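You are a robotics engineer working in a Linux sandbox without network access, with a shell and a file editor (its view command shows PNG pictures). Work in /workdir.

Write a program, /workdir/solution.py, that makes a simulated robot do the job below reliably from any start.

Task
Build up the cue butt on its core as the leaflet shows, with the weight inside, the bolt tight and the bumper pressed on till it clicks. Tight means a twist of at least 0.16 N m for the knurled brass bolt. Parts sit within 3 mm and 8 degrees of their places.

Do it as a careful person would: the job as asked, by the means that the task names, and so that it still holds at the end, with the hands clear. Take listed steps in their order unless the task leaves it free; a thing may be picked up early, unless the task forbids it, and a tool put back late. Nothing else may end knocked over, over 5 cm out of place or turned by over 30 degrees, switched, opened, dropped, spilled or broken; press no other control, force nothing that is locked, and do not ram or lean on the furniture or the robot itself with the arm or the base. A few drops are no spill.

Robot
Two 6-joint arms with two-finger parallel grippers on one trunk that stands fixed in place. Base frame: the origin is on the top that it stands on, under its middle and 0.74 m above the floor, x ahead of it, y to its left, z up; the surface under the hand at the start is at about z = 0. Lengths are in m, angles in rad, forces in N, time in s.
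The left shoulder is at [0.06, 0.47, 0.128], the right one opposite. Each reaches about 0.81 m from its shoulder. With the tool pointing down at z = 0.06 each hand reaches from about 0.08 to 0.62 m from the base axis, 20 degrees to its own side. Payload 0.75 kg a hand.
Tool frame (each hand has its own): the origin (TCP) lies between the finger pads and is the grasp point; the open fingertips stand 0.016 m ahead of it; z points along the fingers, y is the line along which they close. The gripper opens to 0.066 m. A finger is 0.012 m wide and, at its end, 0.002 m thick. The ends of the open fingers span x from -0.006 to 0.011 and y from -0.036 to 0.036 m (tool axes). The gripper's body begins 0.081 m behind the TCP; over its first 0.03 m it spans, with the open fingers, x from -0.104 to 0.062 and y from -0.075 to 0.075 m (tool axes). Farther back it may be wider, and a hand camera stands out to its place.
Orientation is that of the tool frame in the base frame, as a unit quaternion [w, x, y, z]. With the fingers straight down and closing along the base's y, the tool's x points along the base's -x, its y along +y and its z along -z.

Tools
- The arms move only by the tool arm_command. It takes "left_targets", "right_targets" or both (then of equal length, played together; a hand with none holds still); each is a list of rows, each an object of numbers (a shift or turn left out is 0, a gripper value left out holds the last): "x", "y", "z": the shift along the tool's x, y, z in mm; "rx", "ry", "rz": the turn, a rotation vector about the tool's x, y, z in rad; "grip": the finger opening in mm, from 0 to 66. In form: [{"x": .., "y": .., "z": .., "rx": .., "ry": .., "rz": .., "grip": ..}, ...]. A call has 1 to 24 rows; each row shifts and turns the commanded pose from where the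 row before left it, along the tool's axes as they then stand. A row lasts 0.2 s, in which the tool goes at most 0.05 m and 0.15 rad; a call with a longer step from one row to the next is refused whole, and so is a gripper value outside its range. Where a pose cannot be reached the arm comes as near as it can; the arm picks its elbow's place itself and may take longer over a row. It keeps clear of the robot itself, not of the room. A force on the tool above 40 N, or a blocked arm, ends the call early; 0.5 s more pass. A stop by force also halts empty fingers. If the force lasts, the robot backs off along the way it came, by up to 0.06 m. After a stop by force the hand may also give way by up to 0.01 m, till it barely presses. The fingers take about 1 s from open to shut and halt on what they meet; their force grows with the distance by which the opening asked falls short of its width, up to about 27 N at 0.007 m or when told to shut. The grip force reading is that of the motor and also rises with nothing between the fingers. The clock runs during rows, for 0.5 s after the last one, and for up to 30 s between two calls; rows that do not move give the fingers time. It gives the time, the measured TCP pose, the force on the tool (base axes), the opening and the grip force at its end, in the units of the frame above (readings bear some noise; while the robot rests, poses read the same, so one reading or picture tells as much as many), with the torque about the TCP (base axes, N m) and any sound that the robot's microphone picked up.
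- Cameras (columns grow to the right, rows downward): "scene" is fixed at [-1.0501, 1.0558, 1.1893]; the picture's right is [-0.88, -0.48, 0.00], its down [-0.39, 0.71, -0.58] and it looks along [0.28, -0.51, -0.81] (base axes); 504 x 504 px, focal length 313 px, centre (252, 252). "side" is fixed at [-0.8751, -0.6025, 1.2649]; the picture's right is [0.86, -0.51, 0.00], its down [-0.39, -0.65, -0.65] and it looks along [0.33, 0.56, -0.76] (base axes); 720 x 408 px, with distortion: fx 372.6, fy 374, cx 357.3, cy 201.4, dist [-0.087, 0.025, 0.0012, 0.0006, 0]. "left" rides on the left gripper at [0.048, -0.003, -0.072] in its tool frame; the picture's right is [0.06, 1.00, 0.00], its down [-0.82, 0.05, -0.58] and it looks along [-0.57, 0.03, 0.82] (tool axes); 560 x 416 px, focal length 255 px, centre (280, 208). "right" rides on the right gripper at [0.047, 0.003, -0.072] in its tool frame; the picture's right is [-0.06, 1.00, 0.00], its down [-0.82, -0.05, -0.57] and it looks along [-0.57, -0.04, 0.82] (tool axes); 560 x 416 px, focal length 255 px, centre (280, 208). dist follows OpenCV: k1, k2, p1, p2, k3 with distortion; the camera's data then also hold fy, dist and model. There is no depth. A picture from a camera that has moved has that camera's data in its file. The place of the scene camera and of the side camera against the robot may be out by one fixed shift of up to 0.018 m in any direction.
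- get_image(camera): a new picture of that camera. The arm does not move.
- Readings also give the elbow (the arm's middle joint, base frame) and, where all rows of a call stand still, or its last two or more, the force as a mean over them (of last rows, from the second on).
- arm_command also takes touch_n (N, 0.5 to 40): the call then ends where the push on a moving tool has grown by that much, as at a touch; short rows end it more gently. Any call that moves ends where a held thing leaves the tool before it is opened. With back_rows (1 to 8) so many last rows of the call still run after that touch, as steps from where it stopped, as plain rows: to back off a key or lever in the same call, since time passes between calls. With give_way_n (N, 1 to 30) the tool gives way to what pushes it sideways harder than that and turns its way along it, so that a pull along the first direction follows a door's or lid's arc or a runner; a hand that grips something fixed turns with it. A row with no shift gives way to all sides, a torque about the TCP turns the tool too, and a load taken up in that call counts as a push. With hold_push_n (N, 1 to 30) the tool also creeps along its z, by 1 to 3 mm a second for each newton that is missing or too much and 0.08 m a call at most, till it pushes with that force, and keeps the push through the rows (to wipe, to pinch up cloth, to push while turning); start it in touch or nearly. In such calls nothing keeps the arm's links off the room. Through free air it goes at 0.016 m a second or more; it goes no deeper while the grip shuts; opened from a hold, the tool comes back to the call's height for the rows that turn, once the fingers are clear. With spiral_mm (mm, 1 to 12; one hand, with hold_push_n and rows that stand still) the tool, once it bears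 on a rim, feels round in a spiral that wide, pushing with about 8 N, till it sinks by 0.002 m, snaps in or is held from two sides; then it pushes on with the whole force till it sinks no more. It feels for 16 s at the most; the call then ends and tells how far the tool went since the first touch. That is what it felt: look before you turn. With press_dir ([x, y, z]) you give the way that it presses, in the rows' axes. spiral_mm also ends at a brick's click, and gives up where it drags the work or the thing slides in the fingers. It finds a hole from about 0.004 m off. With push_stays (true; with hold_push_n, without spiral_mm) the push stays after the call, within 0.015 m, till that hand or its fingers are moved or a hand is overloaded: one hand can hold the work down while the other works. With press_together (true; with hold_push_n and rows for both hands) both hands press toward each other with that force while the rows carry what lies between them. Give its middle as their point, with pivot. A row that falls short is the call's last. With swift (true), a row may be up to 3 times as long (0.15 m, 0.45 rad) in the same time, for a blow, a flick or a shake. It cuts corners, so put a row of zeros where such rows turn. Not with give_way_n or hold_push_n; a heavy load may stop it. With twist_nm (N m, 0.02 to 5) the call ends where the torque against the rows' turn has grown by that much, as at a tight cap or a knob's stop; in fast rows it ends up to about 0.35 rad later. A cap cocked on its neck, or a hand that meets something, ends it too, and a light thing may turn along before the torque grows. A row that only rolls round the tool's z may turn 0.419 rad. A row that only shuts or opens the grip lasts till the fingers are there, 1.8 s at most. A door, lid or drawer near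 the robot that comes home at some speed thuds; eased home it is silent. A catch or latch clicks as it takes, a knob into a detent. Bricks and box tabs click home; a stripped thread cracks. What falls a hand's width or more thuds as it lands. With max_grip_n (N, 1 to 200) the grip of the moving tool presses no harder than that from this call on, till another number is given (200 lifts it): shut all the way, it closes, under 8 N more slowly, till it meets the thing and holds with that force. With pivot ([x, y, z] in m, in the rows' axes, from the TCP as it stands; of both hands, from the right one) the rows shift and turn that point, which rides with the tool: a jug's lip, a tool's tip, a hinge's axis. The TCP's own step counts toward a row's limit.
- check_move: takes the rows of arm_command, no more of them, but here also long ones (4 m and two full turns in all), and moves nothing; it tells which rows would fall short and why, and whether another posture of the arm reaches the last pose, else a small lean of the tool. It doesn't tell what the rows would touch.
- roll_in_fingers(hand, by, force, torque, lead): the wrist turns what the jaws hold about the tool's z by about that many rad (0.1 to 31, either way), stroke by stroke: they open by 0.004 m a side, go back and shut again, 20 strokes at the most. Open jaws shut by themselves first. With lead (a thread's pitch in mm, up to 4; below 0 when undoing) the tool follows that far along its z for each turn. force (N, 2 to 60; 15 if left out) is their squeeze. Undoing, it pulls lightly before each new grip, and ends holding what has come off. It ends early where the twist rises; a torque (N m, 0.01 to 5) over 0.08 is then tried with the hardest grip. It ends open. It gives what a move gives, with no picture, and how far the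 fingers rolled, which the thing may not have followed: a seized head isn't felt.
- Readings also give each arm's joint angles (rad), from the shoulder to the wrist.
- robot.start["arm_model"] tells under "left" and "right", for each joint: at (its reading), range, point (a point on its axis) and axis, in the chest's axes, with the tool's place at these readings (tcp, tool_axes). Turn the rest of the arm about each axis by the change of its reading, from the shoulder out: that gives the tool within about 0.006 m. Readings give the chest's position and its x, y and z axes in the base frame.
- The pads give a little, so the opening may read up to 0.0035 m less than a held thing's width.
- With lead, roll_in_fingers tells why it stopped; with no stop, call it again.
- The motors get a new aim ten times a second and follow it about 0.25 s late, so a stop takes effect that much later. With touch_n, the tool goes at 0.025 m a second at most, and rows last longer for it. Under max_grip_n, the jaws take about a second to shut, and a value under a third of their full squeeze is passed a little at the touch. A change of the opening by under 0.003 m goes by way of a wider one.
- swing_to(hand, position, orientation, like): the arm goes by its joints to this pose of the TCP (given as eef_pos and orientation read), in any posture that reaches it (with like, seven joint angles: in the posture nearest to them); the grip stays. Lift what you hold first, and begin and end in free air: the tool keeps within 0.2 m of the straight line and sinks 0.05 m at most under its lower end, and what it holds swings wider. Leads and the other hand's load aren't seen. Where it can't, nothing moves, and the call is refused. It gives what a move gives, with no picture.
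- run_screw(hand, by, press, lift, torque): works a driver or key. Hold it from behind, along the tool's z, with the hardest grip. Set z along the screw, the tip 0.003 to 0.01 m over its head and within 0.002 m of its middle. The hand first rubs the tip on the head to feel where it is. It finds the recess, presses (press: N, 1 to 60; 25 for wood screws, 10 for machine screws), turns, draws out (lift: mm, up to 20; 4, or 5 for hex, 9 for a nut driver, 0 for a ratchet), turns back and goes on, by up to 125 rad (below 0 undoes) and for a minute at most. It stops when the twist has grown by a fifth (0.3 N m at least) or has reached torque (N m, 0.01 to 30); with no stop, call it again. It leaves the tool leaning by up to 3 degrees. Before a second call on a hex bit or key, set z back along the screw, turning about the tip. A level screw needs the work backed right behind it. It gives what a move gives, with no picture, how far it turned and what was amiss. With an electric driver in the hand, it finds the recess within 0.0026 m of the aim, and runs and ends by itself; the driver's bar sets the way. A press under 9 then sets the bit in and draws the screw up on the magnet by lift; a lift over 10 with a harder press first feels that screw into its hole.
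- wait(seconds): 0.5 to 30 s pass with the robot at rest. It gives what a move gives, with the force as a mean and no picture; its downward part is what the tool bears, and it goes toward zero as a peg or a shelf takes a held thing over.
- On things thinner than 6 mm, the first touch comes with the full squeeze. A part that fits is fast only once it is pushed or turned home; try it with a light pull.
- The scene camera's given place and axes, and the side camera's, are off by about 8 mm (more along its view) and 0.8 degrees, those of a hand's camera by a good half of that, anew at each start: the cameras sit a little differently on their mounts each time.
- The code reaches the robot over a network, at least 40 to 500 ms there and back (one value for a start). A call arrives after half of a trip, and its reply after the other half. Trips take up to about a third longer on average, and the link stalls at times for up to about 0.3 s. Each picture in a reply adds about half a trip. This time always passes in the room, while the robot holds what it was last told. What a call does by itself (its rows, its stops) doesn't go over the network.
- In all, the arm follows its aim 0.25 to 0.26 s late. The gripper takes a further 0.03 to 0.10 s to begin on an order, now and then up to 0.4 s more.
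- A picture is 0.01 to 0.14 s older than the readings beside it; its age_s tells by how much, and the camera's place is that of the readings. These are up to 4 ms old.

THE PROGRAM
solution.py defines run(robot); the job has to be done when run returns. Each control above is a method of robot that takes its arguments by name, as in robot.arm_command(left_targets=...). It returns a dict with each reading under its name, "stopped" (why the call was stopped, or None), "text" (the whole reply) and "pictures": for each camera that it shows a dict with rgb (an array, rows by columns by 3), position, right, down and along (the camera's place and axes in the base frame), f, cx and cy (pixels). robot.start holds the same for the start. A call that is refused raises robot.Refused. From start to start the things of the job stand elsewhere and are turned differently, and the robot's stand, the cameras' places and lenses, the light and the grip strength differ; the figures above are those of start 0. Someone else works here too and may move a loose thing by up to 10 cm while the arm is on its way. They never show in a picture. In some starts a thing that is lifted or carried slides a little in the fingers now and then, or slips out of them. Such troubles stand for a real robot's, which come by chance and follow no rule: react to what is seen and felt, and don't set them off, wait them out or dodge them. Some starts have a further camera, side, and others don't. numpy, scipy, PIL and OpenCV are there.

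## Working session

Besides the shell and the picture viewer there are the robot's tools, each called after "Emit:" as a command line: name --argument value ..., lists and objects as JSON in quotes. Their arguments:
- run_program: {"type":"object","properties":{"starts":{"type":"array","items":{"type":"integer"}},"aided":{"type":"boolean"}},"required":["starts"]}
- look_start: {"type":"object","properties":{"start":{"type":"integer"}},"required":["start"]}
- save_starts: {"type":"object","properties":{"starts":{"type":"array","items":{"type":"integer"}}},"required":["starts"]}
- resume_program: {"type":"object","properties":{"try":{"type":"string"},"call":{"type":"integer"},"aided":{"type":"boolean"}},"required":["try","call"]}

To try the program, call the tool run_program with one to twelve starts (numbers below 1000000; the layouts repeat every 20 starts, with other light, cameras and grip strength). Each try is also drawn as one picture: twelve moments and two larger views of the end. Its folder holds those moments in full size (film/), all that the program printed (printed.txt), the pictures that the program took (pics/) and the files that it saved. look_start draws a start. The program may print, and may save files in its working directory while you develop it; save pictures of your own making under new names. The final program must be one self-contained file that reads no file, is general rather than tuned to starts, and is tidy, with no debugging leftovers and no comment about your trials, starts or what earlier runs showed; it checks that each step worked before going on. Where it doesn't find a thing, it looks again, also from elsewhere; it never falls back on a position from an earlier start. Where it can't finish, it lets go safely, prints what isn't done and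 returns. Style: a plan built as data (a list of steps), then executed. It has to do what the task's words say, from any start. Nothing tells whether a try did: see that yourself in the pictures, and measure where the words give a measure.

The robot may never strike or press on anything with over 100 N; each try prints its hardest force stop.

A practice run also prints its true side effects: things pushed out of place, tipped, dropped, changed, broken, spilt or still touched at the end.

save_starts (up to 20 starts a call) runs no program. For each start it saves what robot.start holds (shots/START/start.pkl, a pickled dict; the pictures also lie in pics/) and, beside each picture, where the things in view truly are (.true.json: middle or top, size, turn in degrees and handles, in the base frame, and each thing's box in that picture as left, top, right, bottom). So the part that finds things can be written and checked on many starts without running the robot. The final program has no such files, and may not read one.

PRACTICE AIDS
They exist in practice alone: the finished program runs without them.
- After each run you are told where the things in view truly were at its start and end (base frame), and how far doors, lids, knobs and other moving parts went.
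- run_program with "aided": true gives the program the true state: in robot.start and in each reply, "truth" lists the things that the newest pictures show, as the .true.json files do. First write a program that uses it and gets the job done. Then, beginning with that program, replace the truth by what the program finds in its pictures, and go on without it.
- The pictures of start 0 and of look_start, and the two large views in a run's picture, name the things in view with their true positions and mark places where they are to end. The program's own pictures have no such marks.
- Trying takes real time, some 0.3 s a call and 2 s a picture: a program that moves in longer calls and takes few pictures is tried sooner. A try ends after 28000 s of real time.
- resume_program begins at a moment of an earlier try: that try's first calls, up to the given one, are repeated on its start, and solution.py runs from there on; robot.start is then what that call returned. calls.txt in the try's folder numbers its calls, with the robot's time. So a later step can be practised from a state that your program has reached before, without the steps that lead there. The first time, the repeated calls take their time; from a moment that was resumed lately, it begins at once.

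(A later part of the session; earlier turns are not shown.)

```bash
cd /workdir; cat src/20_arm.py src/30_view.py
```

```text
# ----------------------------------------------------------------------------------------- arms

UPPER_ARM, ELBOW_SET, FOREARM, HAND = np.hypot(0.3, 0.06), np.arctan2(0.06, 0.3), 0.3, 0.2
JOINT_RANGE = np.array([[-2.6, -0.56, 0.4, -2.9, 0.3, -2.95], [2.6, 1.15, 3.0, 2.9, 2.13, 2.95]])
JOINT_FRICTION = np.array([3.5, 12.0, 9.0, 3.5, 4.0, 5.0]) * 1e-3  # how far a joint trails its aim
JOINT_SAG = np.array([0.0, 14.0, 9.0, 0.0, 0.0, 0.0]) * 1e-3
EASE_IN = np.array([0.4, 0.7, 0.9, 1.0, 1.0, 1.0])[:, None]  # shares of a move's last step
OPEN = 66 * MM


class Arm:
    """One arm: its kinematics, its calibration and moves that allow for the joints' friction.

    `joints` and `pose` are the true ones, that is the motors' readings with the calibration applied.
    """

    def __init__(self, robot, side):
        self.robot, self.side = robot, side
        self.sign = 1 if side == "left" else -1
        self.shoulder = np.add(robot.start["chest position"], robot.start["arm_model"][side]["point"][1])
        self.offset = np.zeros(6)  # true joint angles less the read ones
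        self.slack = np.eye(4)  # the fingers' frame in that of the wrist
        self.heard = ""
        self.note(robot.start)
        self.given_mount = inverse(self.read_pose) @ camera_frame(robot.start["pictures"][side])
        self.mount = self.given_mount  # the camera in the fingers' frame
        self.wood = None  # the board's log colour, as this camera shows it
        self.aim = self.read_pose
        self.lag = -JOINT_SAG  # aim less reading, friction apart
        self.way = np.zeros(6)  # which way each joint went last
        self.load = self.grasped = None  # the thing in the fingers' frame, as last seen and as first gripped

    def links(self, q):
        """Elbow, wrist and tool frame at these joint angles."""
        q = np.moveaxis(q, -1, 0)
        waist = about(2, q[0])
        elbow = self.shoulder + UPPER_ARM * (waist @ about(1, q[1] + ELBOW_SET))[..., 2]
        forearm = waist @ about(1, q[1] + q[2])
        wrist = elbow + FOREARM * forearm[..., 2]
        axes = forearm @ about(2, q[3]) @ about(1, q[4]) @ about(2, q[5])
        return elbow, wrist, frame(axes, wrist + HAND * axes[..., 2])

    def solve(self, tool):
        """Joint angles for a tool frame, elbow up; NaN where it is out of reach."""
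        wrist = tool[..., :3, 3] - HAND * tool[..., :3, 2] - self.shoulder
        waist, out = np.arctan2(wrist[..., 1], wrist[..., 0]), length(wrist[..., :2])
        cos = (dot(wrist, wrist) - UPPER_ARM**2 - FOREARM**2) / (2 * UPPER_ARM * FOREARM)
        bend = np.arccos(np.where(np.abs(cos) <= 1, cos, np.nan))
        upper = np.arctan2(out, wrist[..., 2]) - np.arctan2(FOREARM * np.sin(bend), UPPER_ARM + FOREARM * cos)
        m = np.swapaxes(about(2, waist) @ about(1, upper + bend), -1, -2) @ tool[..., :3, :3]
        roll, spin = np.arctan2(m[..., 1, 2], m[..., 0, 2]), np.arctan2(m[..., 2, 1], -m[..., 2, 0])
        pitch = np.arccos(np.clip(m[..., 2, 2], -1, 1))
        return np.stack([waist, upper - ELBOW_SET, bend + ELBOW_SET, roll, pitch, spin], axis=-1)

    def pose_at(self, q):
        return self.links(q)[2] @ self.slack

    def joints_for(self, pose):
        return self.solve(pose @ inverse(self.slack))

    def room(self, q):
        """How far the joints are from the ends of their ranges; negative if they are beyond."""
        read = q - self.offset
        return np.nan_to_num(np.minimum(read - JOINT_RANGE[0], JOINT_RANGE[1] - read).min(axis=-1), nan=-1)

    def shifted_joints(self, q, shift):
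        """Joint angles with the hand shifted, and drawn in toward the shoulder as far as that takes."""
        pose = self.pose_at(q)
        inward = (self.shoulder - pose[:3, 3]) * [1, 1, 0]
        options = self.joints_for(shifted(pose, shift + np.linspace(0, 0.5, 11)[:, None] * inward))
        return next((option for option in options if self.room(option) > 0 and np.abs(option - q).max() < 2), q)

    @property
    def joints(self):
        return self.read_joints + self.offset

    @property
    def pose(self):
        return self.pose_at(self.joints)

    def note(self, reply):
        w, *xyz = reply[f"{self.side}_orientation"]
        self.read_pose = frame(Rotation.from_quat([*xyz, w]).as_matrix(), reply[f"{self.side}_eef_pos"])
        self.read_joints = self.solve(self.read_pose)
        self.width = reply[f"{self.side}_width"]
        self.twist = reply[f"{self.side}_torque"][2]  # about the vertical, in N m
        self.angles = list(reply[f"{self.side}_joint angles"])
        self.heard += str(reply.get("heard", ""))
        self.reply = reply  #dbg

    def holds(self, thing):
        return -5 * MM < self.width - 2 * thing.shape.radius < 2 * MM

    def anchor(self):
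        """In free air, give the arm an absolute aim, so that the aim is known exactly again."""
        aim = self.links(self.read_joints - JOINT_SAG)[2]
        *xyz, w = map(float, Rotation.from_matrix(aim[:3, :3]).as_quat())
        target = {"position": aim[:3, 3].tolist(), "orientation": [w, *xyz]}
        self.note(self.robot.swing_to(hand=self.side, like=self.angles, **target))
        self.aim, self.lag, self.way = aim, -JOINT_SAG, np.zeros(6)

    def send(self, aims, grip=None, **options):
        """Command these tool frames, one a row; a call that is cut short is a setback."""
        for first in range(0, len(aims), 24):
            rows, last = [], self.aim
            for aim in aims[first : first + 24]:
                step = inverse(last) @ aim
                values = [*(step[:3, 3] / MM), *rotation_vector(step[:3, :3])]
                rows.append(dict(zip(("x", "y", "z", "rx", "ry", "rz"), map(float, values))))
                last = aim
            if grip is not None:
                rows[0]["grip"] = float(np.clip(grip / MM, 0, 66))
            reply = self.robot.arm_command(**{f"{self.side}_targets": rows}, **options)
            self.note(reply)
            self.aim = last
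            if reply["stopped"] or "as far as the arm can" in reply["text"]:
                self.aim = self.read_pose
                raise Setback(f"the {self.side} arm stopped short ({reply['stopped'] or 'out of reach'})")
            if self.load and not self.holds(self.load):
                raise Setback(f"the {self.load.kind} slipped out of the fingers")

    def grip(self, width):
        self.send([self.aim] * 5, grip=width)

    def close_on(self, thing):
        self.grip(2 * thing.shape.radius - 10 * MM)
        return self.holds(thing)

    def roll(self, angle, advance=0.0):
        """Turn the hand about its own axis, going along it meanwhile; then rest for a steady reading."""
        count = int(abs(angle) / 0.145) + 1
        aims = [self.aim @ nudge(np.array([0, 0, advance, 0, 0, angle]) * k / count) for k in range(1, count + 1)]
        self.send(aims + aims[-1:] * 2)

    def follow(self, path, learn=0.7, **options):
        """Go through these joint angles, one set a row, each joint aimed ahead by its friction."""
        path = np.vstack([self.joints, path])
        path = np.vstack([path[:-1], path[-2] + EASE_IN * (path[-1] - path[-2])])
        aims = []
        for before, after in zip(path, path[1:]):
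            self.way = np.clip(self.way + (after - before) / 0.002, -1, 1)
            aims.append(after - self.offset + self.lag + self.way * JOINT_FRICTION)
        self.send(self.within_row_limits(self.links(np.array(aims))[2]), **options)
        self.lag = self.lag + learn * np.clip(path[-1] - self.joints, -0.02, 0.02)

    def within_row_limits(self, aims):
        out, last = [], self.aim
        for aim in aims:
            step = inverse(last) @ aim
            six = np.r_[step[:3, 3], rotation_vector(step[:3, :3])]
            count = int(max(length(six[:3]) / 0.048, length(six[3:]) / 0.145)) + 1
            out += [last @ nudge(six * k / count) for k in range(1, count + 1)]
            last = aim
        return out

    def line(self, start, end, step):
        """Joint angles along the straight line between two poses, without the first."""
        turn, shift = rotation_vector(end[:3, :3] @ start[:3, :3].T), end[:3, 3] - start[:3, 3]
        count = int(max(length(shift) / step, length(turn) / 0.1)) + 1
        share = np.arange(count + 1)[:, None] / count
        path = self.joints_for(frame(rotation(share * turn) @ start[:3, :3], start[:3, 3] + share * shift))
        if not np.all(np.abs(np.diff(path, axis=0)) < 1):
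            raise Setback(f"the {self.side} arm cannot follow a straight line there")
        return path[1:]

    def slide(self, pose, speed=0.06, **options):
        self.follow(self.line(self.pose, pose, speed * 0.2), **options)

    def settle(self, pose, onward, point=np.zeros(3), within=0.6 * MM, tries=6):
        """Bring a point of the hand exactly onto its line of travel, every joint set going that way.

        A joint that sticks cannot be nudged; so the hand backs off and comes in again each time.
        """
        goal = self.joints_for(pose)
        step = goal - self.joints_for(shifted(pose, -10 * MM * onward))
        back = np.where(step > 0, 1, -1) * np.maximum(np.abs(step), 3.5 * JOINT_FRICTION)
        for attempt in range(tries):
            self.follow([goal - back, goal - back, goal], learn=0.9 if attempt < 2 else 0.6)
            miss = apply(self.pose, point) - apply(pose, point)
            if length(miss - 0.7 * dot(miss, onward) * onward) < within * (1 + 0.15 * attempt):
                break

    def look(self):
        """A picture from this hand's camera."""
        return View(self, self.robot.get_image(camera=self.side)["pictures"][self.side])


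def camera_frame(picture):
    u, _, v = np.linalg.svd(np.column_stack([picture["right"], picture["down"], picture["along"]]))
    return frame(u @ v, picture["position"])


# ------------------------------------------------------------------------------------- pictures

# Edges of one finger that the hand's camera sees, from the tip back; y counts from the pad outward.
FINGER_EDGES = MM * np.array(
    [
        [[7.71, 1.57, 15.92], [12.67, 12.46, -8.8]],  # the outer edge on the camera's side
        [[6.94, 0.0, 16.08], [-2.09, -0.12, 15.83]],  # the tip
        [[-2.09, -0.12, 15.83], [-11.06, 2.4, -8.8]],  # the inner edge on the far side
    ]
)
TONES = np.array([[1 / 3, 1 / 3, 1 / 3], [1, -1, 0], [0, 1, -1]], np.float32).T


def finger_edges(width):
    """Ends of those edges for both fingers, in the tool's frame."""
    return np.array([(FINGER_EDGES + Y * width / 2) * [1, side, 1] for side in (1, -1)])


def along_edges(ends, count):
    """Points and tangents along straight edges, given by their ends."""
    ends = np.reshape(ends, (-1, 1, 2, 3))
    span = ends[:, :, 1] - ends[:, :, 0]
    points = ends[:, :, 0] + np.linspace(0.1, 0.9, count)[:, None] * span
    return points.reshape(-1, 3), np.broadcast_to(unit(span), points.shape).reshape(-1, 3)


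def sample(image, pixels):
    """Values of an image at these (column, row) places."""
    flat = np.reshape(pixels, (-1, 2)).astype(np.float32)
    padded = np.resize(flat, (len(flat) // 1024 + 1, 1024, 2)) if len(flat) else np.zeros((1, 1, 2), np.float32)
    values = cv2.remap(image, padded, None, cv2.INTER_LINEAR, borderMode=cv2.BORDER_REPLICATE)
    return values.reshape(-1, *image.shape[2:])[: len(flat)].reshape(np.shape(pixels)[:-1] + image.shape[2:])


class View:
    """A picture from a hand's camera, with the hand's place at that moment."""

    def __init__(self, arm, picture):
        self.arm, self.width, self.read_joints = arm, arm.width, arm.read_joints
        self.rgb = cv2.GaussianBlur(picture["rgb"].astype(np.float32), (0, 0), 0.6)
        self.focal = picture["f"]
        self.middle = np.array([picture["cx"], picture["cy"]]) - 0.5
        self.refresh(arm.load)

    def refresh(self, load=None):
        """Apply the arm's present calibration, and mark what the fingers and their load leave clear."""
        self.edge_maps = None, None
        self.hand = self.arm.pose_at(self.read_joints + self.arm.offset)
        self.camera = self.hand @ self.arm.mount
        self.eye = self.camera[:3, 3]
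        covered = np.zeros(self.rgb.shape[:2], np.uint8)
        for outer, tip, inner in self.project(finger_edges(self.width), self.arm.mount):
            knuckle = outer[0] + 100 * unit(outer[1] - outer[0])
            side = np.array([900 * np.sign(knuckle[0] - outer[0, 0]), 0])
            root = inner[0] + 600 * unit(inner[1] - inner[0])
            corners = [outer[0], tip[0], tip[1], root, root + side, knuckle + side, knuckle]
            cv2.fillPoly(covered, [np.round(corners).astype(np.int32)], 1)
        if load:
            self.fill(covered, load.moved(self.hand).skin(16), 1)
        covered[[0, -1]] = covered[:, [0, -1]] = 1
        self.clear = 1 - cv2.dilate(covered, np.ones((7, 7))).astype(np.float32)

    def project(self, points, camera=None):
        camera = self.camera if camera is None else camera
        local = (points - camera[:3, 3]) @ camera[:3, :3]
        return self.focal * local[..., :2] / np.maximum(local[..., 2:], 1e-4) + self.middle

    def shows(self, points):
        return sample(self.clear, self.project(points)) > 0.5

    def fill(self, mask, points, value, margin=0):
        """Paint the convex outline of these points into a mask."""
        depth = (points - self.eye) @ self.camera[:3, 2] - 0.02
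        near, far = points[depth <= 0], points[depth > 0]
        share = depth[depth <= 0, None] / (depth[depth <= 0, None] - depth[depth > 0])
        points = np.vstack([far, (near[:, None] + share[..., None] * (far - near[:, None])).reshape(-1, 3)])
        if len(far):
            hull = cv2.convexHull(np.round(self.project(points)).astype(np.int32))
            cv2.fillConvexPoly(mask, hull, value)
            if margin:
                cv2.polylines(mask, [hull], True, value, 2 * margin + 1)

    def tones(self, rgb):
        """Brightness, redness and yellowness of colours, against those of the board's wood."""
        return (np.log(rgb + 5) - self.arm.wood) @ TONES

    def normals(self, points, tangents, camera=None):
        along = unit(self.project(points + 1e-4 * tangents, camera) - self.project(points, camera))
        return along[..., ::-1] * [1, -1]

    def find_edges(self, points, tangents, reach, camera=None):
        """For each point of an outline: the picture's nearest good edge, its normal and its contrast."""
        pixels, normals = self.project(points, camera), self.normals(points, tangents, camera)
        steps = np.arange(-reach - 1, reach + 1.01, 0.5)
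        lines = pixels[:, None] + steps[:, None] * normals[:, None]
        sideways = (normals[:, ::-1] * [1, -1])[:, None]
        strip = sample(self.rgb, np.array([lines - sideways, lines, lines + sideways])).mean(axis=0)
        slope = length(strip[:, 2:] - strip[:, :-2])
        before, here, after = slope[:, :-2], slope[:, 1:-1], slope[:, 2:]
        merit = np.sqrt(here) * ((here >= before) & (here > after)) * np.exp(-0.5 * (steps[2:-2] / reach) ** 2)
        best = np.arange(len(points)), merit.argmax(axis=1)
        bend = np.minimum(before[best] - 2 * here[best] + after[best], -1e-6)
        offsets = steps[2:-2][best[1]] + np.clip(0.25 * (before[best] - after[best]) / bend, -0.25, 0.25)
        return pixels + offsets[:, None] * normals, normals, here[best] * (merit[best] > 0)

    def edges(self, blur):
        """For each of eight directions, how plain an edge that faces it is near each pixel."""
        if self.edge_maps[0] != blur:
            soft = cv2.GaussianBlur(self.rgb, (0, 0), 0.4 * blur)
            gx, gy = (cv2.Sobel(soft, cv2.CV_32F, k, 1 - k, scale=max(1, 0.6 * blur) / 8) for k in (1, 0))
            xx, xy, yy = dot(gx, gx), dot(gx, gy), dot(gy, gy)
            maps = []
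            for c, s, _ in np.float32(heading(np.arange(8) * np.pi / 8)):
                facing = np.maximum(c * c * xx + 2 * c * s * xy + s * s * yy, 0)
                plain = np.tanh(np.maximum(np.sqrt(facing) - 2.5, 0) / 8) * (facing / (xx + yy + 1e-6)) ** 2
                plain = cv2.dilate(plain, np.ones((3, 3)), iterations=round(0.6 * blur))
                maps.append(np.where(self.clear, cv2.GaussianBlur(plain, (0, 0), 0.6 * blur), 0.3))
            self.edge_maps = blur, np.float16(maps)
        return self.edge_maps[1]


def trust(contrast):
    """How much an edge of this contrast counts, from 0 to 1."""
    return np.clip((contrast - 4) / 10, 0, 1)
```

```bash
cd /workdir; cat src/90_job.py
```

```text
# -------------------------------------------------------------------------------------- the job

PITCH = 1.5 * MM  # of the bolt's thread
TIGHT = 0.16  # N m
STROKE = 2.6  # how far the wrist rolls to either side of its middle
AWKWARD = -2  # the ease of a grasp under which it is worth putting a part down elsewhere first
DITHER = MM * np.array([[0, 0], [0, 0], [1.2, 0], [-1.2, 0], [0, 1.2], [0, -1.2]])  # ahead and aside, try by try


def is_tight(twists):
    """Whether the last twists show a tight bolt; the longer the fingers have slipped on it, the less margin is asked."""
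    margin = max(1.3 - 0.01 * sum(twist > 0.6 * TIGHT for twist in twists), 1.0)
    return np.mean(twists[-3:]) > margin * TIGHT


class Job:
    """The steps of the job.  Each can be taken up again after a setback, from where things then stand."""

    def __init__(self, robot, parts):
        self.scene = Scene([Arm(robot, side) for side in ("left", "right")])
        self.scout = Scout(self.scene, parts)
        self.seat = SEAT  # the top of the stack
        self.tip = CORE_END  # what the next part has to meet
        self.entered = False  # the part in hand has been seen to go on or into the core
        self.left_at_core = False  # it has left the fingers there

    # ---- getting a part into a hand

    def take(self, kind, depth):
        """Have a part in a hand, gripped so that it can go this far down at the core."""
        scene = self.scene
        for arm in scene.arms:
            if arm.load and grasp_at_core(scene, arm, arm.load, depth).ease > -np.inf:
                return arm
            if arm.load:
                self.put_aside(arm)
        for _ in range(4):
            self.scout.search(kind)
            options = [(direct_grasp(scene, thing, depth), thing) for thing in scene.find(kind)]
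            grasp, thing = max(options, key=lambda option: option[0].ease)
            first, there = relay(scene, thing, depth, grasp.ease + 1) if grasp.ease < AWKWARD else (NO_GRASP, None)
            if there:
                note("RELAY", grasp.ease, there.middle / MM, there.place.axis)  #dbg
                self.pick(thing, first)
                self.put_down(grasp_to_put_down(scene, first.arm, there))
            elif grasp.ease > -np.inf:
                self.pick(thing, grasp)
                return grasp.arm
            else:
                self.scout.doubt(thing)
                raise Setback(f"the {kind} cannot be reached where it is")
        raise Setback(f"the {kind} could not be turned the right way up")

    def pick(self, thing, grasp):
        arm, scene, pose = grasp.arm, self.scene, grasp.pose
        held, views, blockers = thing.moved(inverse(pose)), [], scene.others(thing)
        note("pick", thing.kind, arm.side, grasp.ease, pose[:3, 2], grasp.opening / MM)  #dbg
        scene.travel(arm, shifted(pose, -HOVER * grasp.way), grip=grasp.opening)
        found = thing
        for distance in (HOVER / 2, 0):
            tag("pick", thing.kind)  #dbg
            views.append(arm.look())
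            found = locate(found, views, 8 * MM, leeway((5, 5, 3), 0.5 if thing.place.tilt < 0.05 else 5), blockers)
            note("hover", (found.middle - thing.middle) / MM, agreement(found, views[-1], blockers), merit(found, views[-1:], blockers), truly(found))  #dbg
            if merit(found, views[-1:], blockers) < 0.25:
                self.scout.lose(thing)
                raise Setback(f"the {thing.kind} is no longer where it was")
            pose = aligned(pose, held, found.place)
            if distance:
                arm.settle(shifted(pose, -distance * grasp.way), grasp.way, within=1 * MM)
        arm.slide(pose, 0.04)
        self.scout.lose(thing)
        note("at", (inverse(pose) @ arm.pose)[:3, 3] / MM)  #dbg
        if not arm.close_on(thing):
            self.scout.doubts.append(thing.middle)
            raise Setback(f"the fingers missed the {thing.kind}")
        note("shut", (inverse(pose) @ arm.pose)[:3, 3] / MM, arm.width / MM, arm.reply[arm.side + "_gripper_force"])  #dbg
        held = found.moved(inverse(arm.pose))
        arm.load = arm.grasped = held.shifted(-Y * held.middle[1])
        arm.slide(shifted(arm.pose, 0.03 * Z), 0.04)

    def put_down(self, grasp):
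        arm = grasp.arm
        if grasp.ease == -np.inf:
            raise Setback("there is no place to put the part down")
        self.scene.travel(arm, shifted(grasp.pose, 0.03 * Z))
        arm.slide(grasp.pose, 0.025)
        self.scout.lose(arm.load.moved(arm.pose))
        arm.load = None
        arm.grip(grasp.opening)
        arm.slide(backed(arm.pose, HOVER))

    def put_aside(self, arm):
        """Put the load down on a free spot, upright if that can be."""
        spots = free_spots(self.scene)
        for axes in ([Z], heading(TURNS[::2]), [-Z]):
            grasp = easiest(grasp_to_put_down(self.scene, arm, resting(arm.load, s, axis)) for s in spots for axis in axes)
            if grasp.ease > -np.inf:
                break
        self.put_down(grasp)

    # ---- getting it onto the core

    def measure_holder(self, views):
        """Find the holder anew in these views, and keep the scene true to that."""
        holder = self.scene.holder
        found = locate(holder, views, 0.02, leeway((5, 5, 2), 0.3))
        note("holder", (found.middle - holder.middle) / MM, *[agreement(found, view) for view in views])  #dbg
        if max(agreement(found, view)[0] for view in views) < 0.25:
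            self.scout.lose_holder()
            raise Setback("the holder is no longer where it was")
        holder.place = Place(np.r_[found.place.foot[:2], holder.place.foot[2]])
        return found

    def measure_top(self, views):
        """Where the top of the work is; each stage looks at less of it, and more exactly."""
        holder = self.measure_holder(views)
        height = holder.shape.height
        upper = replace(holder, shape=replace(holder.shape, lowest=height - 0.03))
        upper = locate(upper, views, 5 * MM, leeway((2, 2, 3), 0.05))
        tip = fit(replace(upper, shape=self.tip), views, leeway(1, 0.05), (), (2, 1.5, 1.5))
        note("top", (upper.middle - holder.middle) / MM, *[agreement(upper, view) for view in views], (tip.place.foot - upper.place.foot) / MM, *[agreement(tip, view) for view in views], truly(holder.at(tip.place)))  #dbg
        if max(agreement(upper, view)[0] for view in views) < 0.3:
            raise Setback("the top of the core was not made out")
        return Place(tip.place.point(height))

    def sight(self, arm, depth):
        """Measure the load and the top of the work; a pose that brings them together, and that top."""
        tag("held", arm.load.kind)  #dbg
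        views = [arm.look()]
        measure_load(views[0])
        grasp = grasp_at_core(self.scene, arm, arm.load, depth)
        if grasp.ease == -np.inf:
            raise Setback(f"the {arm.load.kind} cannot go to the core as it is held")
        for sighting in sightings(self.scene, views[0], grasp.pose):
            self.scene.travel(arm, sighting)
            tag("core", arm.load.kind)  #dbg
            views.append(arm.look())
            measure_load(views[-1])
        return grasp.pose, self.measure_top(views[1:])

    def hover(self, arm, pose, top):
        """Hold the load just over the top and in line with it; the pose in which they would meet."""
        arm.slide(shifted(aligned(pose, arm.load, top), 12 * MM * Z))
        for _ in range(3):
            pose = aligned(pose, arm.load, top)
            arm.settle(shifted(pose, 4 * MM * Z), -Z, arm.load.place.foot, 0.4 * MM)
            tag("over", arm.load.kind)  #dbg
            held = measure_load(arm.look())
            note("over", (held.place.foot - top.foot) / MM, held.place.tilt / DEG, rel_truth(held.kind))  #dbg
            if length((held.place.foot - top.foot)[:2]) < 1 * MM and held.place.tilt < 4 * DEG:
                break
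        return pose

    def goes_in(self, arm, pose, top):
        """Push the load down, gently and then a little harder; True if it is seen to pass the top."""
        for push in MM * np.array([10, 17]):
            arm.slide(shifted(pose, -push * Z), 0.025, learn=0)
            tag("in", arm.load.kind)  #dbg
            held = measure_load(arm.look(), [self.scene.holder])
            note("in", push / MM, (held.place.foot - top.foot) / MM, held.place.tilt / DEG, rel_truth(held.kind))  #dbg
            if held.place.foot[2] < top.foot[2] - 3.5 * MM or held.kind == "bolt":  # a bolt stops on its thread
                return True
        return False

    def enter(self, kind, depth):
        """Bring a part over the core and a first few millimetres down; the arm and its pose level with the top."""
        arm = self.take(kind, depth)
        for offset in DITHER:
            arm.heard = ""
            pose, top = self.sight(arm, depth)
            aside = unit(pose[:3, 1] * [1, 1, 0])
            pose = self.hover(arm, pose, Place(top.foot + offset @ [np.cross(aside, Z), aside]))
            if self.goes_in(arm, pose, top):
                self.entered = True
                return arm, pose
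            note("BLOCKED", kind)  #dbg
            arm.slide(shifted(pose, 15 * MM * Z), 0.04, learn=0)
        self.put_aside(arm)
        raise Setback(f"the {kind} keeps meeting the edge of the core")

    def lower(self, arm, pose, most):
        """Go down from a pose as far as there is room for the hand, and this far at most."""
        scene, depths = self.scene, np.arange(0, most + 1e-6, 1 * MM)
        q = arm.joints_for(shifted(pose, -depths[:, None] * Z))
        q, free = np.nan_to_num(q), arm.room(q) > 0
        free &= scene.clearance(arm, q) > 2 * MM
        free &= scene.clearance(arm, q, arm.width + 10 * MM) > 1 * MM
        depth = depths[max(np.cumprod(free).sum() - 1, 0)]
        if depth > 12 * MM:
            arm.slide(shifted(pose, -depth * Z), 0.03, learn=0)
        note("lowered", depth / MM, most / MM, (arm.pose - pose)[:3, 3] / MM)  #dbg

    def let_go(self, arm):
        arm.load, self.left_at_core = None, True
        arm.grip(arm.width + 11 * MM)
        self.rise(arm)

    def rise(self, arm):
        """Straight up, clear of the work."""
        holder, up = self.scout.lost_holder or next(iter(self.scene.find("holder")), None), 0.03
        if holder and length((arm.pose[:3, 3] - holder.middle)[:2]) < 0.04:
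            below = 2 * arm.load.shape.height / 3 if arm.load else 0
            up = max(holder.place.point(holder.shape.height)[2] + 0.03 + below - arm.pose[2, 3], 0.02)
        if arm.pose[2, 3] < PARKED[2] - 0.04:
            count = int(up / 0.015) + 1
            arm.send([shifted(arm.aim, Z * up * k / count) for k in range(1, count + 1)])

    def find_on_core(self, kind, lowest):
        """Look at the work from the side: where on its axis the part seems to be, and how sure that is."""
        holder = self.scene.holder
        tag("check", kind)  #dbg
        view = self.scout.look_at(holder.place.point(lowest + SHAPES[kind].height), 0.18, 45 * DEG, skip=[holder])
        holder = self.measure_holder([view])
        found = []
        for height in np.arange(lowest - 2 * MM, holder.shape.height + 3 * MM, 2 * MM):
            part = fit(Thing(kind, holder.place.raised(height)), [view], leeway((1, 1, 0.7), 0.5), [holder], (3, 2, 1.5))
            found.append((merit(part, [view], [holder]), (part.place.foot - holder.place.foot)[2], part))
        note("scan", kind, *["%.0f:%.2f" % ((h - lowest) / MM, m) for m, h, _ in found[:5] + sorted(found[5:], key=lambda f: -f[0])[:2]], rel_truth(kind))  #dbg
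        return found

    def confirm(self, kind, home, hidden=False):
        """Check that a part has come to rest at its height on the core; if not, it is a loose part again."""
        found = self.find_on_core(kind, max(home, CORE_HEIGHT - 0.03) if hidden else home)
        at_home = max([worth for worth, height, _ in found if abs(height - home) < 3 * MM], default=0)
        worth, _, part = max((entry for entry in found if entry[1] > home + 5 * MM), key=lambda e: e[0], default=(0, 0, None))
        stuck = worth > max(at_home + 0.15, 0.5)
        entered, self.entered, self.left_at_core = self.entered, False, False
        if stuck:
            self.scene.things.append(part)
            raise Setback(f"the {kind} has stuck on its way")
        if at_home < 0.4 and not entered:
            raise Setback(f"the {kind} is not on the core")
        self.scout.wanted.remove(kind)

    # ---- the steps

    def survey(self, _):
        self.scout.survey()

    def thread(self, kind):
        """Slide a ring, the sleeve or the cap down the core onto the stack."""
        travel = CORE_HEIGHT - self.seat
        if not self.left_at_core:
            arm, pose = self.enter(kind, min(travel - 5 * MM, 0.06))
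            self.lower(arm, pose, travel - 2.5 * MM)
            self.let_go(arm)
        self.confirm(kind, self.seat)
        self.seat += SHAPES[kind].height
        stack = turned((RING_RADIUS / MM, SEAT / MM, self.seat / MM))
        self.scene.holder.shape = SHAPES["holder"].joined(stack)

    def sink(self, kind):
        """Lower the weight into the core's bore."""
        if not self.left_at_core:
            arm, pose = self.enter(kind, 15 * MM)
            self.lower(arm, pose, SHAPES[kind].height)
            self.let_go(arm)
        self.confirm(kind, CORE_HEIGHT - 55 * MM, hidden=True)

    def stand(self, kind):
        """Stand the bolt in the mouth of its thread."""
        if not self.left_at_core:
            self.let_go(self.enter(kind, 6 * MM)[0])
        self.entered = False
        self.confirm(kind, CORE_HEIGHT - 3 * MM)

    def over_bolt(self, bolt, held, opening):
        """Bring a hand upright over the bolt, its wrist rolled back for a stroke."""
        scene, grasps = self.scene, []
        for arm in scene.arms:
            pose = aligned(frame(downward(0), 0 * Z), held, bolt.place)
            pose = pose @ frame(about(2, np.nan_to_num(-STROKE + arm.offset[5] - arm.joints_for(pose)[5])), 0 * Z)
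            runs = np.array([[pose, backed(pose, 0.03)]])
            grasps.append(Grasp(ease_of(scene, arm, runs, opening, [scene.holder])[0], arm, pose))
        grasp = easiest(grasps)
        if grasp.ease == -np.inf:
            raise Setback("neither hand can stand upright over the bolt")
        scene.travel(grasp.arm, backed(grasp.pose, 0.03), grip=opening)
        return grasp.arm

    def tighten(self, kind):
        """Screw the bolt down, stroke by stroke, till its head is down and it takes the twist asked for."""
        holder = self.scene.holder
        bolt = Thing(kind, holder.place.raised(CORE_HEIGHT - 6 * MM))
        held = bolt.at(Place(Z * (TIP + BOLT_SHANK + 3.5 * MM), -Z))  # on the axis of the wrist's roll
        opening, idle, twists = 2 * bolt.shape.radius + 12 * MM, [], [0.0] * 3
        arm = self.over_bolt(bolt, held, opening)
        for _ in range(18):
            arm.roll(0.15)
            idle.append(arm.twist)
            tag("stroke", kind)  #dbg
            view = arm.look()
            bolt = locate(bolt, [view], 6 * MM, leeway((2, 2, 4), 0.3))
            if agreement(bolt, view)[0] < 0.25:
                self.scout.lose_holder()
                raise Setback("the bolt's head was not made out")
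            holder.place = Place(np.r_[bolt.place.foot[:2], holder.place.foot[2]])
            gap = bolt.place.foot[2] + BOLT_SHANK - holder.place.foot[2] - self.seat
            pose = aligned(arm.pose, held, Place(bolt.place.foot))
            off = (inverse(arm.pose) @ pose)[:3, 3]
            note("stroke gap", gap / MM, agreement(bolt, view), "off", off / MM, "idle", arm.twist, rel_truth(kind))  #dbg
            if is_tight(twists) and gap < 2.5 * MM:
                self.tip = replace(SHAPES[kind].raised(self.seat - BOLT_SHANK), lowest=self.seat + 1 * MM)
                holder.shape = holder.shape.joined(self.tip)
                self.rise(arm)
                return
            if is_tight(twists):
                twists = [0.0] * 3
            if max(length(off[:2]), abs(off[2])) > 2.5 * MM:
                arm.slide(backed(arm.pose, max(15 * MM - off[2], 1 * MM)))
                arm.settle(backed(pose, 12 * MM), -Z)
                arm.slide(pose, 0.03)
            if arm.close_on(bolt):
                self.turn(arm, twists, np.median(idle), gap)
            arm.grip(opening)
            arm.roll(-STROKE - arm.read_joints[5])
        raise Setback("the bolt does not come tight")

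    def turn(self, arm, twists, idle, gap):
        """One stroke, in shorter and shorter turns as the bolt gets home, noting the twist after each."""
        first = len(twists)  #dbg
        while arm.read_joints[5] < STROKE - 0.1 and not is_tight(twists):
            angle = 0.12 if twists[-1] > 0.7 * TIGHT else 0.28 if gap < 4 * MM else 0.72
            angle = min(angle, STROKE - arm.read_joints[5])
            arm.roll(angle, angle * PITCH / (2 * np.pi))
            twists.append(arm.twist - idle)
        note("twists", *twists[first:], arm.pose[:3, 3] / MM, arm.width / MM, arm.reply[arm.side + "_gripper_force"])  #dbg

    def press(self, kind):
        """Press the bumper over the bolt's head till it clicks."""
        if not self.left_at_core:
            arm, pose = self.enter(kind, 13 * MM)
            depths = iter(MM * np.array([19, 27, 38]))
            while "snap" not in arm.heard and "click" not in arm.heard:
                if (depth := next(depths, None)) is None:
                    raise Setback("the bumper did not click")
                arm.slide(shifted(pose, -depth * Z), 0.025, learn=0)
                note("press", depth / MM, (arm.pose - pose)[:3, 3] / MM, arm.heard)  #dbg
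            self.let_go(arm)
        self.confirm(kind, self.seat)

    def clear_away(self, _):
        for arm in self.scene.arms:
            self.scene.park(arm)

    # ---- setbacks

    def recover(self):
        """Get both hands free and sure of themselves, and the holder back in the scene if it was lost."""
        for arm in self.scene.arms:
            if arm.load and not arm.holds(arm.load):
                dropped, arm.load = arm.load.moved(arm.pose), None
                self.scout.lose(dropped)
                self.left_at_core = any(length((dropped.middle - h.middle)[:2]) < 0.015 for h in self.scene.find("holder"))
            if not arm.load and arm.width < OPEN - 5 * MM:
                arm.grip(arm.width + 12 * MM)
            with suppress(Setback):
                self.rise(arm)
            arm.anchor()
        self.entered &= self.left_at_core
        if self.scout.lost_holder:
            self.scout.search_for_holder()

    def give_up(self):
        for arm in self.scene.arms:
            if arm.load:
                self.put_aside(arm)
        self.clear_away(None)


@dataclass(frozen=True)
class Step:
    title: str
    action: Callable
    part: str = None


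STACK = ["black ring", "checked ring", "black ring", "sleeve", "black ring", "checked ring", "black ring", "red ring", "cap"]
PARTS = [*STACK, "weight", "bolt", "bumper"]
PLAN = [
    Step("survey the bench", Job.survey),
    *(Step(f"slide part {k + 1}, a {kind}, onto the core", Job.thread, kind) for k, kind in enumerate(STACK)),
    Step("lower the weight into the core", Job.sink, "weight"),
    Step("stand the bolt in the core", Job.stand, "bolt"),
    Step("screw the bolt tight", Job.tighten, "bolt"),
    Step("press the bumper on", Job.press, "bumper"),
    Step("take the hands away", Job.clear_away),
]
TRIES = 8


def carry_out(job, step, failures):
    for attempt in range(TRIES):
        try:
            if attempt:
                job.recover()
            step.action(job, step.part)
            return True
        except failures as failure:
            note("SETBACK", step.title, repr(failure)[:200])  #dbg
            print(f"Setback ({step.title}): {str(failure)[:100]}")
    return False


def run(robot):
    job, failures = Job(robot, PARTS), (Setback, robot.Refused)
    job, first = resume(job, robot)  #dbg
    for number, step in enumerate(PLAN):
        if number < first: continue  #dbg
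        dump(job, number)  #dbg
        if not carry_out(job, step, failures):
            for wind_down in (job.recover, job.give_up):
                with suppress(*failures):
                    wind_down()
            print("Not done:", "; ".join(later.title for later in PLAN[number:]))
            return
    print("Done.")
```

```bash
cd /workdir; cat src/60_fit.py src/70_scene.py
```

```text
# ------------------------------------------------------------------------------ measuring things


def outline(thing, view, blockers=(), framed=True):
    """Points and tangents of those of a thing's edges that a view shows, or would if it were not framed."""
    place, shape = thing.place, thing.shape
    scale = view.focal / length(thing.middle - view.eye)
    points, tangents = [], []
    for radius, height in [*shape.drums[:, :2], *shape.drums[:, ::2], *shape.rims]:
        spokes = thing.spokes(int(np.clip(1.6 * radius * scale, 8, 48)))
        points.append(place.point(height) + radius * spokes)
        tangents.append(np.cross(place.axis, spokes))
    aside = np.cross(place.axis, view.eye - place.foot)
    for radius, bottom, top in shape.drums[shape.drums[:, 0] < length(aside)]:
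        near = radius / length(aside)
        count = int(np.clip((top - bottom) * length(aside) * scale**2 / view.focal / 4, 1, 24))
        heights = bottom + (top - bottom) * (np.arange(count)[:, None] + 0.5) / count
        for side in (1, -1):
            spoke = near * unit(np.cross(aside, place.axis)) + side * np.sqrt(1 - near**2) * unit(aside)
            points.append(place.point(heights) + radius * spoke)
            tangents.append(np.tile(place.axis, (count, 1)))
    points, tangents = np.vstack(points), np.vstack(tangents)
    shown = ~thing.hides(points, view.eye, 0.2 * MM) & ((points - place.foot) @ place.axis > shape.lowest)
    if framed:
        shown &= visible(points, view, blockers, -1 * MM)
    return points[shown], tangents[shown]


def visible(points, view, blockers, shrink=0.0):
    shown = view.shows(points)
    for blocker in blockers:
        if blocker.may_hide(points, view.eye):
            shown &= ~blocker.hides(points, view.eye, shrink)
    return shown


def leeway(shifts, turns, axes=np.eye(3)):
    """How firmly a fit is tied to its first guess, from how far that may be off along and about some axes."""
    spread = np.r_[np.broadcast_to(shifts, 3) * MM, np.broadcast_to(turns, 3) * DEG]
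    both = np.kron(np.eye(2), axes)
    return both / spread**2 @ both.T


GIRTH_DOUBT = 0.15 * MM
STANDING, TUMBLED = leeway((10, 10, 1), 0.4), leeway((10, 10, 3), 12)


def fit(thing, views, stiffness, blockers=(), reaches=(6, 4, 3, 2, 1.5, 1.5)):
    """Move a thing till its outline lies on the pictures' edges.

    Light and blur make a thing look a little stouter or slimmer, so that is found along with its place.
    """
    stiffness = block_diag(stiffness, GIRTH_DOUBT**-2)
    moved = np.zeros(7)
    for reach in reaches:
        matrix, pull = stiffness, -stiffness @ moved
        for view in views:
            points, tangents = outline(thing, view, blockers)
            outward = unit(np.cross(thing.place.axis, np.cross(points - thing.middle, thing.place.axis)))
            points = points + moved[6] * outward
            found, normals, contrast = view.find_edges(points, tangents, reach)
            pixels = view.project(points + 1e-5 * np.array([0 * X, X, Y, Z])[:, None])
            slope = dot(pixels[1:] - pixels[0], normals).T / 1e-5
            slope = np.c_[slope, np.cross(points - thing.middle, slope), dot(slope, outward)]
            miss = dot(found - pixels[0], normals)
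            weights = trust(contrast) / (1 + (3 * miss / reach) ** 2) * min(1, 60 / (len(points) + 1)) / 0.5**2
            if reach < 4:  # an edge belongs to the line of the outline that is nearest to it
                apart = found[:, None] - pixels[0]
                nearest = np.where(length(apart) < 3.5, np.abs(dot(apart, normals)), np.inf).min(axis=1, initial=np.inf)
                weights = weights * (np.abs(miss) < nearest + 0.6)
            matrix, pull = matrix + slope.T * weights @ slope, pull + slope.T * weights @ miss
        step = np.linalg.solve(matrix, pull)
        moved += step
        thing = thing.shifted(step[:3]).pointed(rotation(step[3:6]) @ thing.place.axis)
    return thing


def level_grid(within, step):
    steps = step * np.arange(-round(within / step), round(within / step) + 1)
    return np.array([(x, y, 0) for x in steps for y in steps])


def edge_scores(thing, views, shifts, step):
    """Roughly how well a thing's outline meets the pictures' edges after each shift; these lie a step apart."""
    score = 0
    for view in views:
        edges = view.edges(max(1, round(0.6 * step * view.focal / length(thing.middle - view.eye))))
        points, tangents = outline(thing, view, framed=False)
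        normals = view.normals(points, tangents)
        facing = np.round(np.arctan2(normals[:, 1], normals[:, 0]) * 8 / np.pi).astype(int) % 8
        pixels = np.clip(np.round(view.project(points + shifts[:, None])).astype(int), 0, np.subtract(edges.shape[:0:-1], 1))
        score = score + (edges[facing, pixels[..., 1], pixels[..., 0]] - 0.3).sum(axis=1) / np.sqrt(len(points) + 1)
    return score


def locate(thing, views, within, stiffness, blockers=()):
    """Seek a thing on its level within some distance of where it is thought to be, then fit it."""
    step = max(within / 12, 0.7 * MM)
    shifts = level_grid(within, step)
    best = shifts[edge_scores(thing, views, shifts, step).argmax()]
    return fit(thing.shifted(best), views, stiffness, blockers, (4, 3, 2, 1.5, 1.5))


def agreement(thing, view, blockers=()):
    """The share of a thing's outline that lies on an edge of the picture, and the number of its points."""
    points, tangents = outline(thing, view, blockers)
    found, _, contrast = view.find_edges(points, tangents, 2)
    on_edge = np.exp(-0.5 * (length(found - view.project(points)) / 0.8) ** 2) * trust(contrast)
    return on_edge.sum() / (len(points) + 4), len(points)


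def coat(thing, view, blockers=()):
    """Points well inside the faces of a thing that a view shows."""
    spokes, points = thing.spokes(20), []
    for radius, bottom, top in thing.shape.drums:
        facing = spokes[dot(spokes, unit(view.eye - thing.middle)) > 0.35]
        points += [thing.place.point(bottom + share * (top - bottom)) + radius * facing for share in (0.25, 0.5, 0.75)]
        points += [thing.place.point(height) + 0.82 * radius * spokes for height in (bottom, top)]
    points = np.vstack(points)
    return points[visible(points, view, [thing], 0.2 * MM) & visible(points, view, blockers)]


def measure_load(view, blockers=()):
    """Measure how the load lies in the fingers: as it was gripped, unless it has plainly slid or swivelled."""
    arm, axes = view.arm, view.hand[:3, :3]
    view.refresh()
    grasped = arm.grasped.moved(view.hand)
    held = fit(grasped, [view], leeway((1, 0.4, 0.7), (1, 2.5, 1), axes), blockers)
    shifts = MM * np.mgrid[-8:9, 0:1, -8:13].reshape(3, -1).T @ axes.T
    guesses = []
    for swivel in DEG * np.arange(-32, 33, 8):
        guess = grasped.pointed(rotation(swivel * axes[:, 1]) @ grasped.place.axis)
        scores = edge_scores(guess, [view], shifts, 1 * MM) * (1 - 10 * length(shifts) - 0.2 * abs(swivel))
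        guesses.append((scores.max(), guess.shifted(shifts[scores.argmax()])))
    guess = max(guesses, key=lambda entry: entry[0])[1]
    slid = fit(guess, [view], leeway((1.5, 0.6, 1.5), (2, 5, 2), axes), blockers, (4, 3, 2, 1.5, 1.5))
    own = lambda t: (t.moved(inverse(view.hand)).middle - arm.grasped.middle) / MM  #dbg
    note("load", arm.grasped.middle / MM, own(held), held.moved(inverse(view.hand)).place.axis[:2] / DEG, agreement(held, view, blockers), "slid", own(slid), slid.moved(inverse(view.hand)).place.axis[:2] / DEG, agreement(slid, view, blockers), arm.width / MM, truly(held))  #dbg
    if agreement(slid, view, blockers)[0] > max(0.4, agreement(held, view, blockers)[0] + 0.1):
        note("SLID")  #dbg
        held, arm.grasped = slid, slid.moved(inverse(view.hand))
    arm.load = held.moved(inverse(view.hand))
    view.refresh(arm.load)
    return held


# ---------------------------------------------------------------------------- room and clearance

LEAFLET_HALF_DEPTH, LEAFLET_HALF_WIDTH, LEAFLET_HEIGHT = 0.0965, 0.21, 0.265
LEAFLET_FACE = unit(np.array([LEAFLET_HEIGHT, LEAFLET_HALF_DEPTH]))
MAST_POLE = np.array([[0.0, 0.0, 0.09], [-0.17, 0.0, 0.59]])
MAST_FOOT = turned((51, 0, 58), (42, 58, 120))
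ARM_BASE = turned((120, 0, 12), (72, 12, 85), (62, 85, 230))
PEDESTAL = turned((12.5, 0, 8), (7.5, 8, 11))
# What stands fast on the board: the rings' pedestals and two sockets.
BOARD_STANDS = [(x, y, PEDESTAL) for x, y, _ in RING_MIDDLES]
BOARD_STANDS += [(-0.05, -0.24, turned((10, 0, 12), rims=[(6, 12)])), (0.07, -0.13, turned((10, 0, 12), rims=[(5, 12)]))]
PARKED, CRUISE = np.array([0.28, 0.47, 0.315]), 0.21
# The hand's body as boxes in the tool's frame, each from its lowest to its highest corner.
HAND_BOXES = MM * np.array(
    [
        [[-36, -75, -115], [36, 75, -75]],
        [[-35, -35, -220], [35, 35, -115]],
        [[-106, -25, -135], [-36, 25, -81]],
        [[36, -25, -105], [64, 25, -68]],
    ]
)
# A finger's section: z, least and greatest x, thickness.
FINGER = MM * np.array([[-75, -33, 28, 40], [-9, -11.5, 13, 12.5], [16, -3, 8, 2]])


def box_points(low, high, spacing):
    counts = np.ceil((high - low) / spacing).astype(int)
    cells = np.indices(counts + 1).reshape(3, -1).T
    return low + (high - low) * cells[np.any((cells == 0) | (cells == counts), axis=1)] / counts


BODY_POINTS = np.vstack([box_points(low, high, 25 * MM) for low, high in HAND_BOXES])


def finger_points(width):
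    points = []
    for z in MM * np.array([16, 10, 3, -5, -15, -28, -42, -58]):
        low, high, thickness = (np.interp(z, FINGER[:, 0], FINGER[:, k]) for k in (1, 2, 3))
        xs = np.linspace(low, high, 3)
        points += [(x, side * (width / 2 + y), z) for x in xs for y in (0, thickness) for side in (1, -1)]
    return np.array(points)


def joint_rows(a, b):
    """Joint angles, one set a row, for going evenly from one posture to another."""
    count = int(max(np.abs(b - a).max() / 0.13, length((b - a)[:3]) / 0.085)) + 1
    return np.linspace(a, b, count + 1)[1:]


class Scene:
    """What is known of the bench, and how far a hand is from all that."""

    def __init__(self, arms):
        self.arms = arms
        self.board = self.leaflet = None  # their frames
        self.things, self.fixtures = [], []

    def furnish(self, board, leaflet):
        self.board, self.leaflet = board, leaflet
        self.fixtures = [Thing("mast", Place(np.zeros(3)), MAST_FOOT)]
        self.fixtures += [Thing("base", Place(arm.shoulder * [1, 1, 0]), ARM_BASE) for arm in self.arms]
        self.fixtures += [Thing("stand", Place(apply(board, np.array([x, y, BOARD_TOP]))), s) for x, y, s in BOARD_STANDS]

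    def find(self, kind):
        return [thing for thing in self.things if thing.kind == kind]

    def others(self, thing):
        return [other for other in self.things if other is not thing]

    @property
    def holder(self):
        return self.find("holder")[0]

    def board_distance(self, points):
        return outside(np.abs((points - self.board[:3, 3]) @ self.board[:3, :2]) - BOARD_HALF)

    def ground(self, points):
        """The height of the table, the board, a ring's pedestal or the holder's foot under these points."""
        on_pedestal = length((points[..., None, :] - apply(self.board, RING_MIDDLES))[..., :2]).min(axis=-1) < 13 * MM
        height = np.where(on_pedestal, PEDESTAL_TOP, BOARD_TOP * (self.board_distance(points) < 0))
        for holder in self.find("holder"):
            radius, _, top = holder.shape.drums[0]
            height = np.where(length((points - holder.place.foot)[..., :2]) < radius, holder.place.foot[2] + top, height)
        return height

    def leaflet_distance(self, points):
        x, y, z = np.moveaxis(np.abs((points - self.leaflet[:3, 3]) @ self.leaflet[:3, :3]), -1, 0)
        face = (x - LEAFLET_HALF_DEPTH) * LEAFLET_FACE[0] + z * LEAFLET_FACE[1]
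        return outside(np.stack([np.maximum(face, z - LEAFLET_HEIGHT), y - LEAFLET_HALF_WIDTH], axis=-1))

    def distance(self, points, skip=(), ground=True):
        """How far each point is from the nearest obstacle; good up to some centimetres."""
        nearest = distance_to_segment(points, *MAST_POLE) - 24 * MM
        if self.leaflet is None:
            return np.minimum(nearest, points[..., 2] - LEAFLET_HEIGHT)
        beyond = np.stack([points[..., 2] - BOARD_TOP, self.board_distance(points)], axis=-1)
        floor = np.minimum(points[..., 2], outside(beyond))
        nearest = np.minimum(nearest, np.minimum(self.leaflet_distance(points) - 2 * MM, np.where(ground, floor, np.inf)))
        for thing in self.things + self.fixtures:
            reach = np.hypot(thing.shape.radius, thing.shape.height / 2) + 0.04
            near = np.all(np.abs(points - thing.middle) < reach, axis=-1)
            if thing not in skip and near.any():
                nearest[near] = np.minimum(nearest[near], thing.distance(points[near]))
        return nearest

    def clearance(self, arm, q, width=None, load=None, skip=(), low=False):
        """The least room about the arm at each of these joint angles.

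        The hand's body needs more room than the fingers do, and counts as that much nearer.  In low
        work the fingers may come right down to the ground.
        """
        elbow, wrist, tool = arm.links(q)
        pose = tool @ arm.slack
        fingers = finger_points(arm.width if width is None else width)
        if load is not None:
            fingers = np.vstack([fingers, load.skin()])
        forearm = elbow[:, None] + np.linspace(0, 1.1, 9)[:, None] * (wrist - elbow)[:, None]
        points = np.concatenate([apply(pose, np.vstack([fingers, BODY_POINTS])), forearm], axis=1)
        girth = np.repeat([0, 4 * MM, 42 * MM], [len(fingers), len(BODY_POINTS), 9])
        nearest = (self.distance(points, skip, (girth > 0) | (not low)) - girth).min(axis=1)
        for holder in self.find("holder"):
            core = apply(inverse(pose), holder.place.point(holder.shape.height - 15 * MM * np.arange(5)[:, None]))
            palm = outside(np.maximum(HAND_BOXES[:, 0] - core[..., None, :], core[..., None, :] - HAND_BOXES[:, 1]))
            nearest = np.minimum(nearest, palm.min(axis=(1, 2)) - 8 * MM)
        return nearest

    def route(self, arm, goal):
        """Joint angles, one set a row, along a free way to the goal."""
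        ends = np.array([arm.joints, goal])
        end_room, end_points = self.clearance(arm, ends, load=arm.load), arm.pose_at(ends)[:, :3, 3]

        def risk(a, b):
            """A cost for passing close to things on a leg; infinite where the arm may touch them."""
            q = np.linspace(a, b, 2 * len(joint_rows(a, b)) + 2)
            gone = length(arm.pose_at(q)[:, None, :3, 3] - end_points)
            least = np.minimum((end_room - 2.5 * MM + 0.05 * gone).min(axis=1), 7 * MM)
            wanted = np.minimum((end_room - 2 * MM + 0.15 * gone).min(axis=1), 25 * MM)
            room = self.clearance(arm, q, load=arm.load)
            return 200 * np.maximum(wanted - room, 0).max() if np.all(room >= least) else np.inf

        def exits(q):
            """Places higher up, straight or else to a side, each with the risk of getting there."""
            yield q, 0
            for height in (0.04, 0.09, 0.15, 0.22, 0.28):
                options = []
                for aside in [0 * X, *(0.045 * heading(np.arange(6) * np.pi / 3))]:
                    higher = arm.shifted_joints(q, height * Z + aside)
                    options.append((higher, risk(q, higher) + 5 * length(aside)))
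                    if options[0][1] < 0.2:
                        break
                yield min(options, key=lambda option: option[1])

        def effort(way):
            """Its length; a long way should also pass high over the bench, where things may have been moved."""
            cruise = min(0.04 + length((end_points[1] - end_points[0])[:2]), CRUISE)
            too_low = np.maximum(cruise - arm.pose_at(np.array(way[1:-1]))[:, 2, 3], 0)
            return length(np.diff(way, axis=0)[:, :5]).sum() + 20 * too_low.sum()

        high = [np.r_[q[0], -0.15, 1.35, 0, 1.8, q[5]] for q in ends]
        ways = []
        for (first, out), (last, back) in product(exits(ends[0]), exits(goal)):
            for via in ([], high[:1], high[1:], high):
                way = [ends[0], first, *via, last, goal]
                ways.append((out + back + effort(way), way))
        best, best_way = np.inf, None
        for cost, way in sorted(ways, key=lambda entry: entry[0]):
            for a, b in pairwise(way[1:-1]):
                cost += risk(a, b) if cost < best else 0
            if cost < best:
                best, best_way = cost, way
        if best_way is None:
            raise Setback(f"no free way for the {arm.side} arm")
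        return np.vstack([joint_rows(a, b) for a, b in pairwise(best_way) if np.any(a != b)] or [goal])

    def travel(self, arm, pose, **options):
        """Bring a hand to a pose, with the other one out of the way."""
        for other in self.arms:
            if other is not arm:
                self.park(other)
        arm.follow(self.route(arm, arm.joints_for(pose)), **options)

    def park(self, arm):
        pose = frame(downward(0), PARKED * [1, arm.sign, 1])
        if length((arm.pose - pose)[:3, 3]) > 0.03:
            arm.follow(self.route(arm, arm.joints_for(pose)))
```

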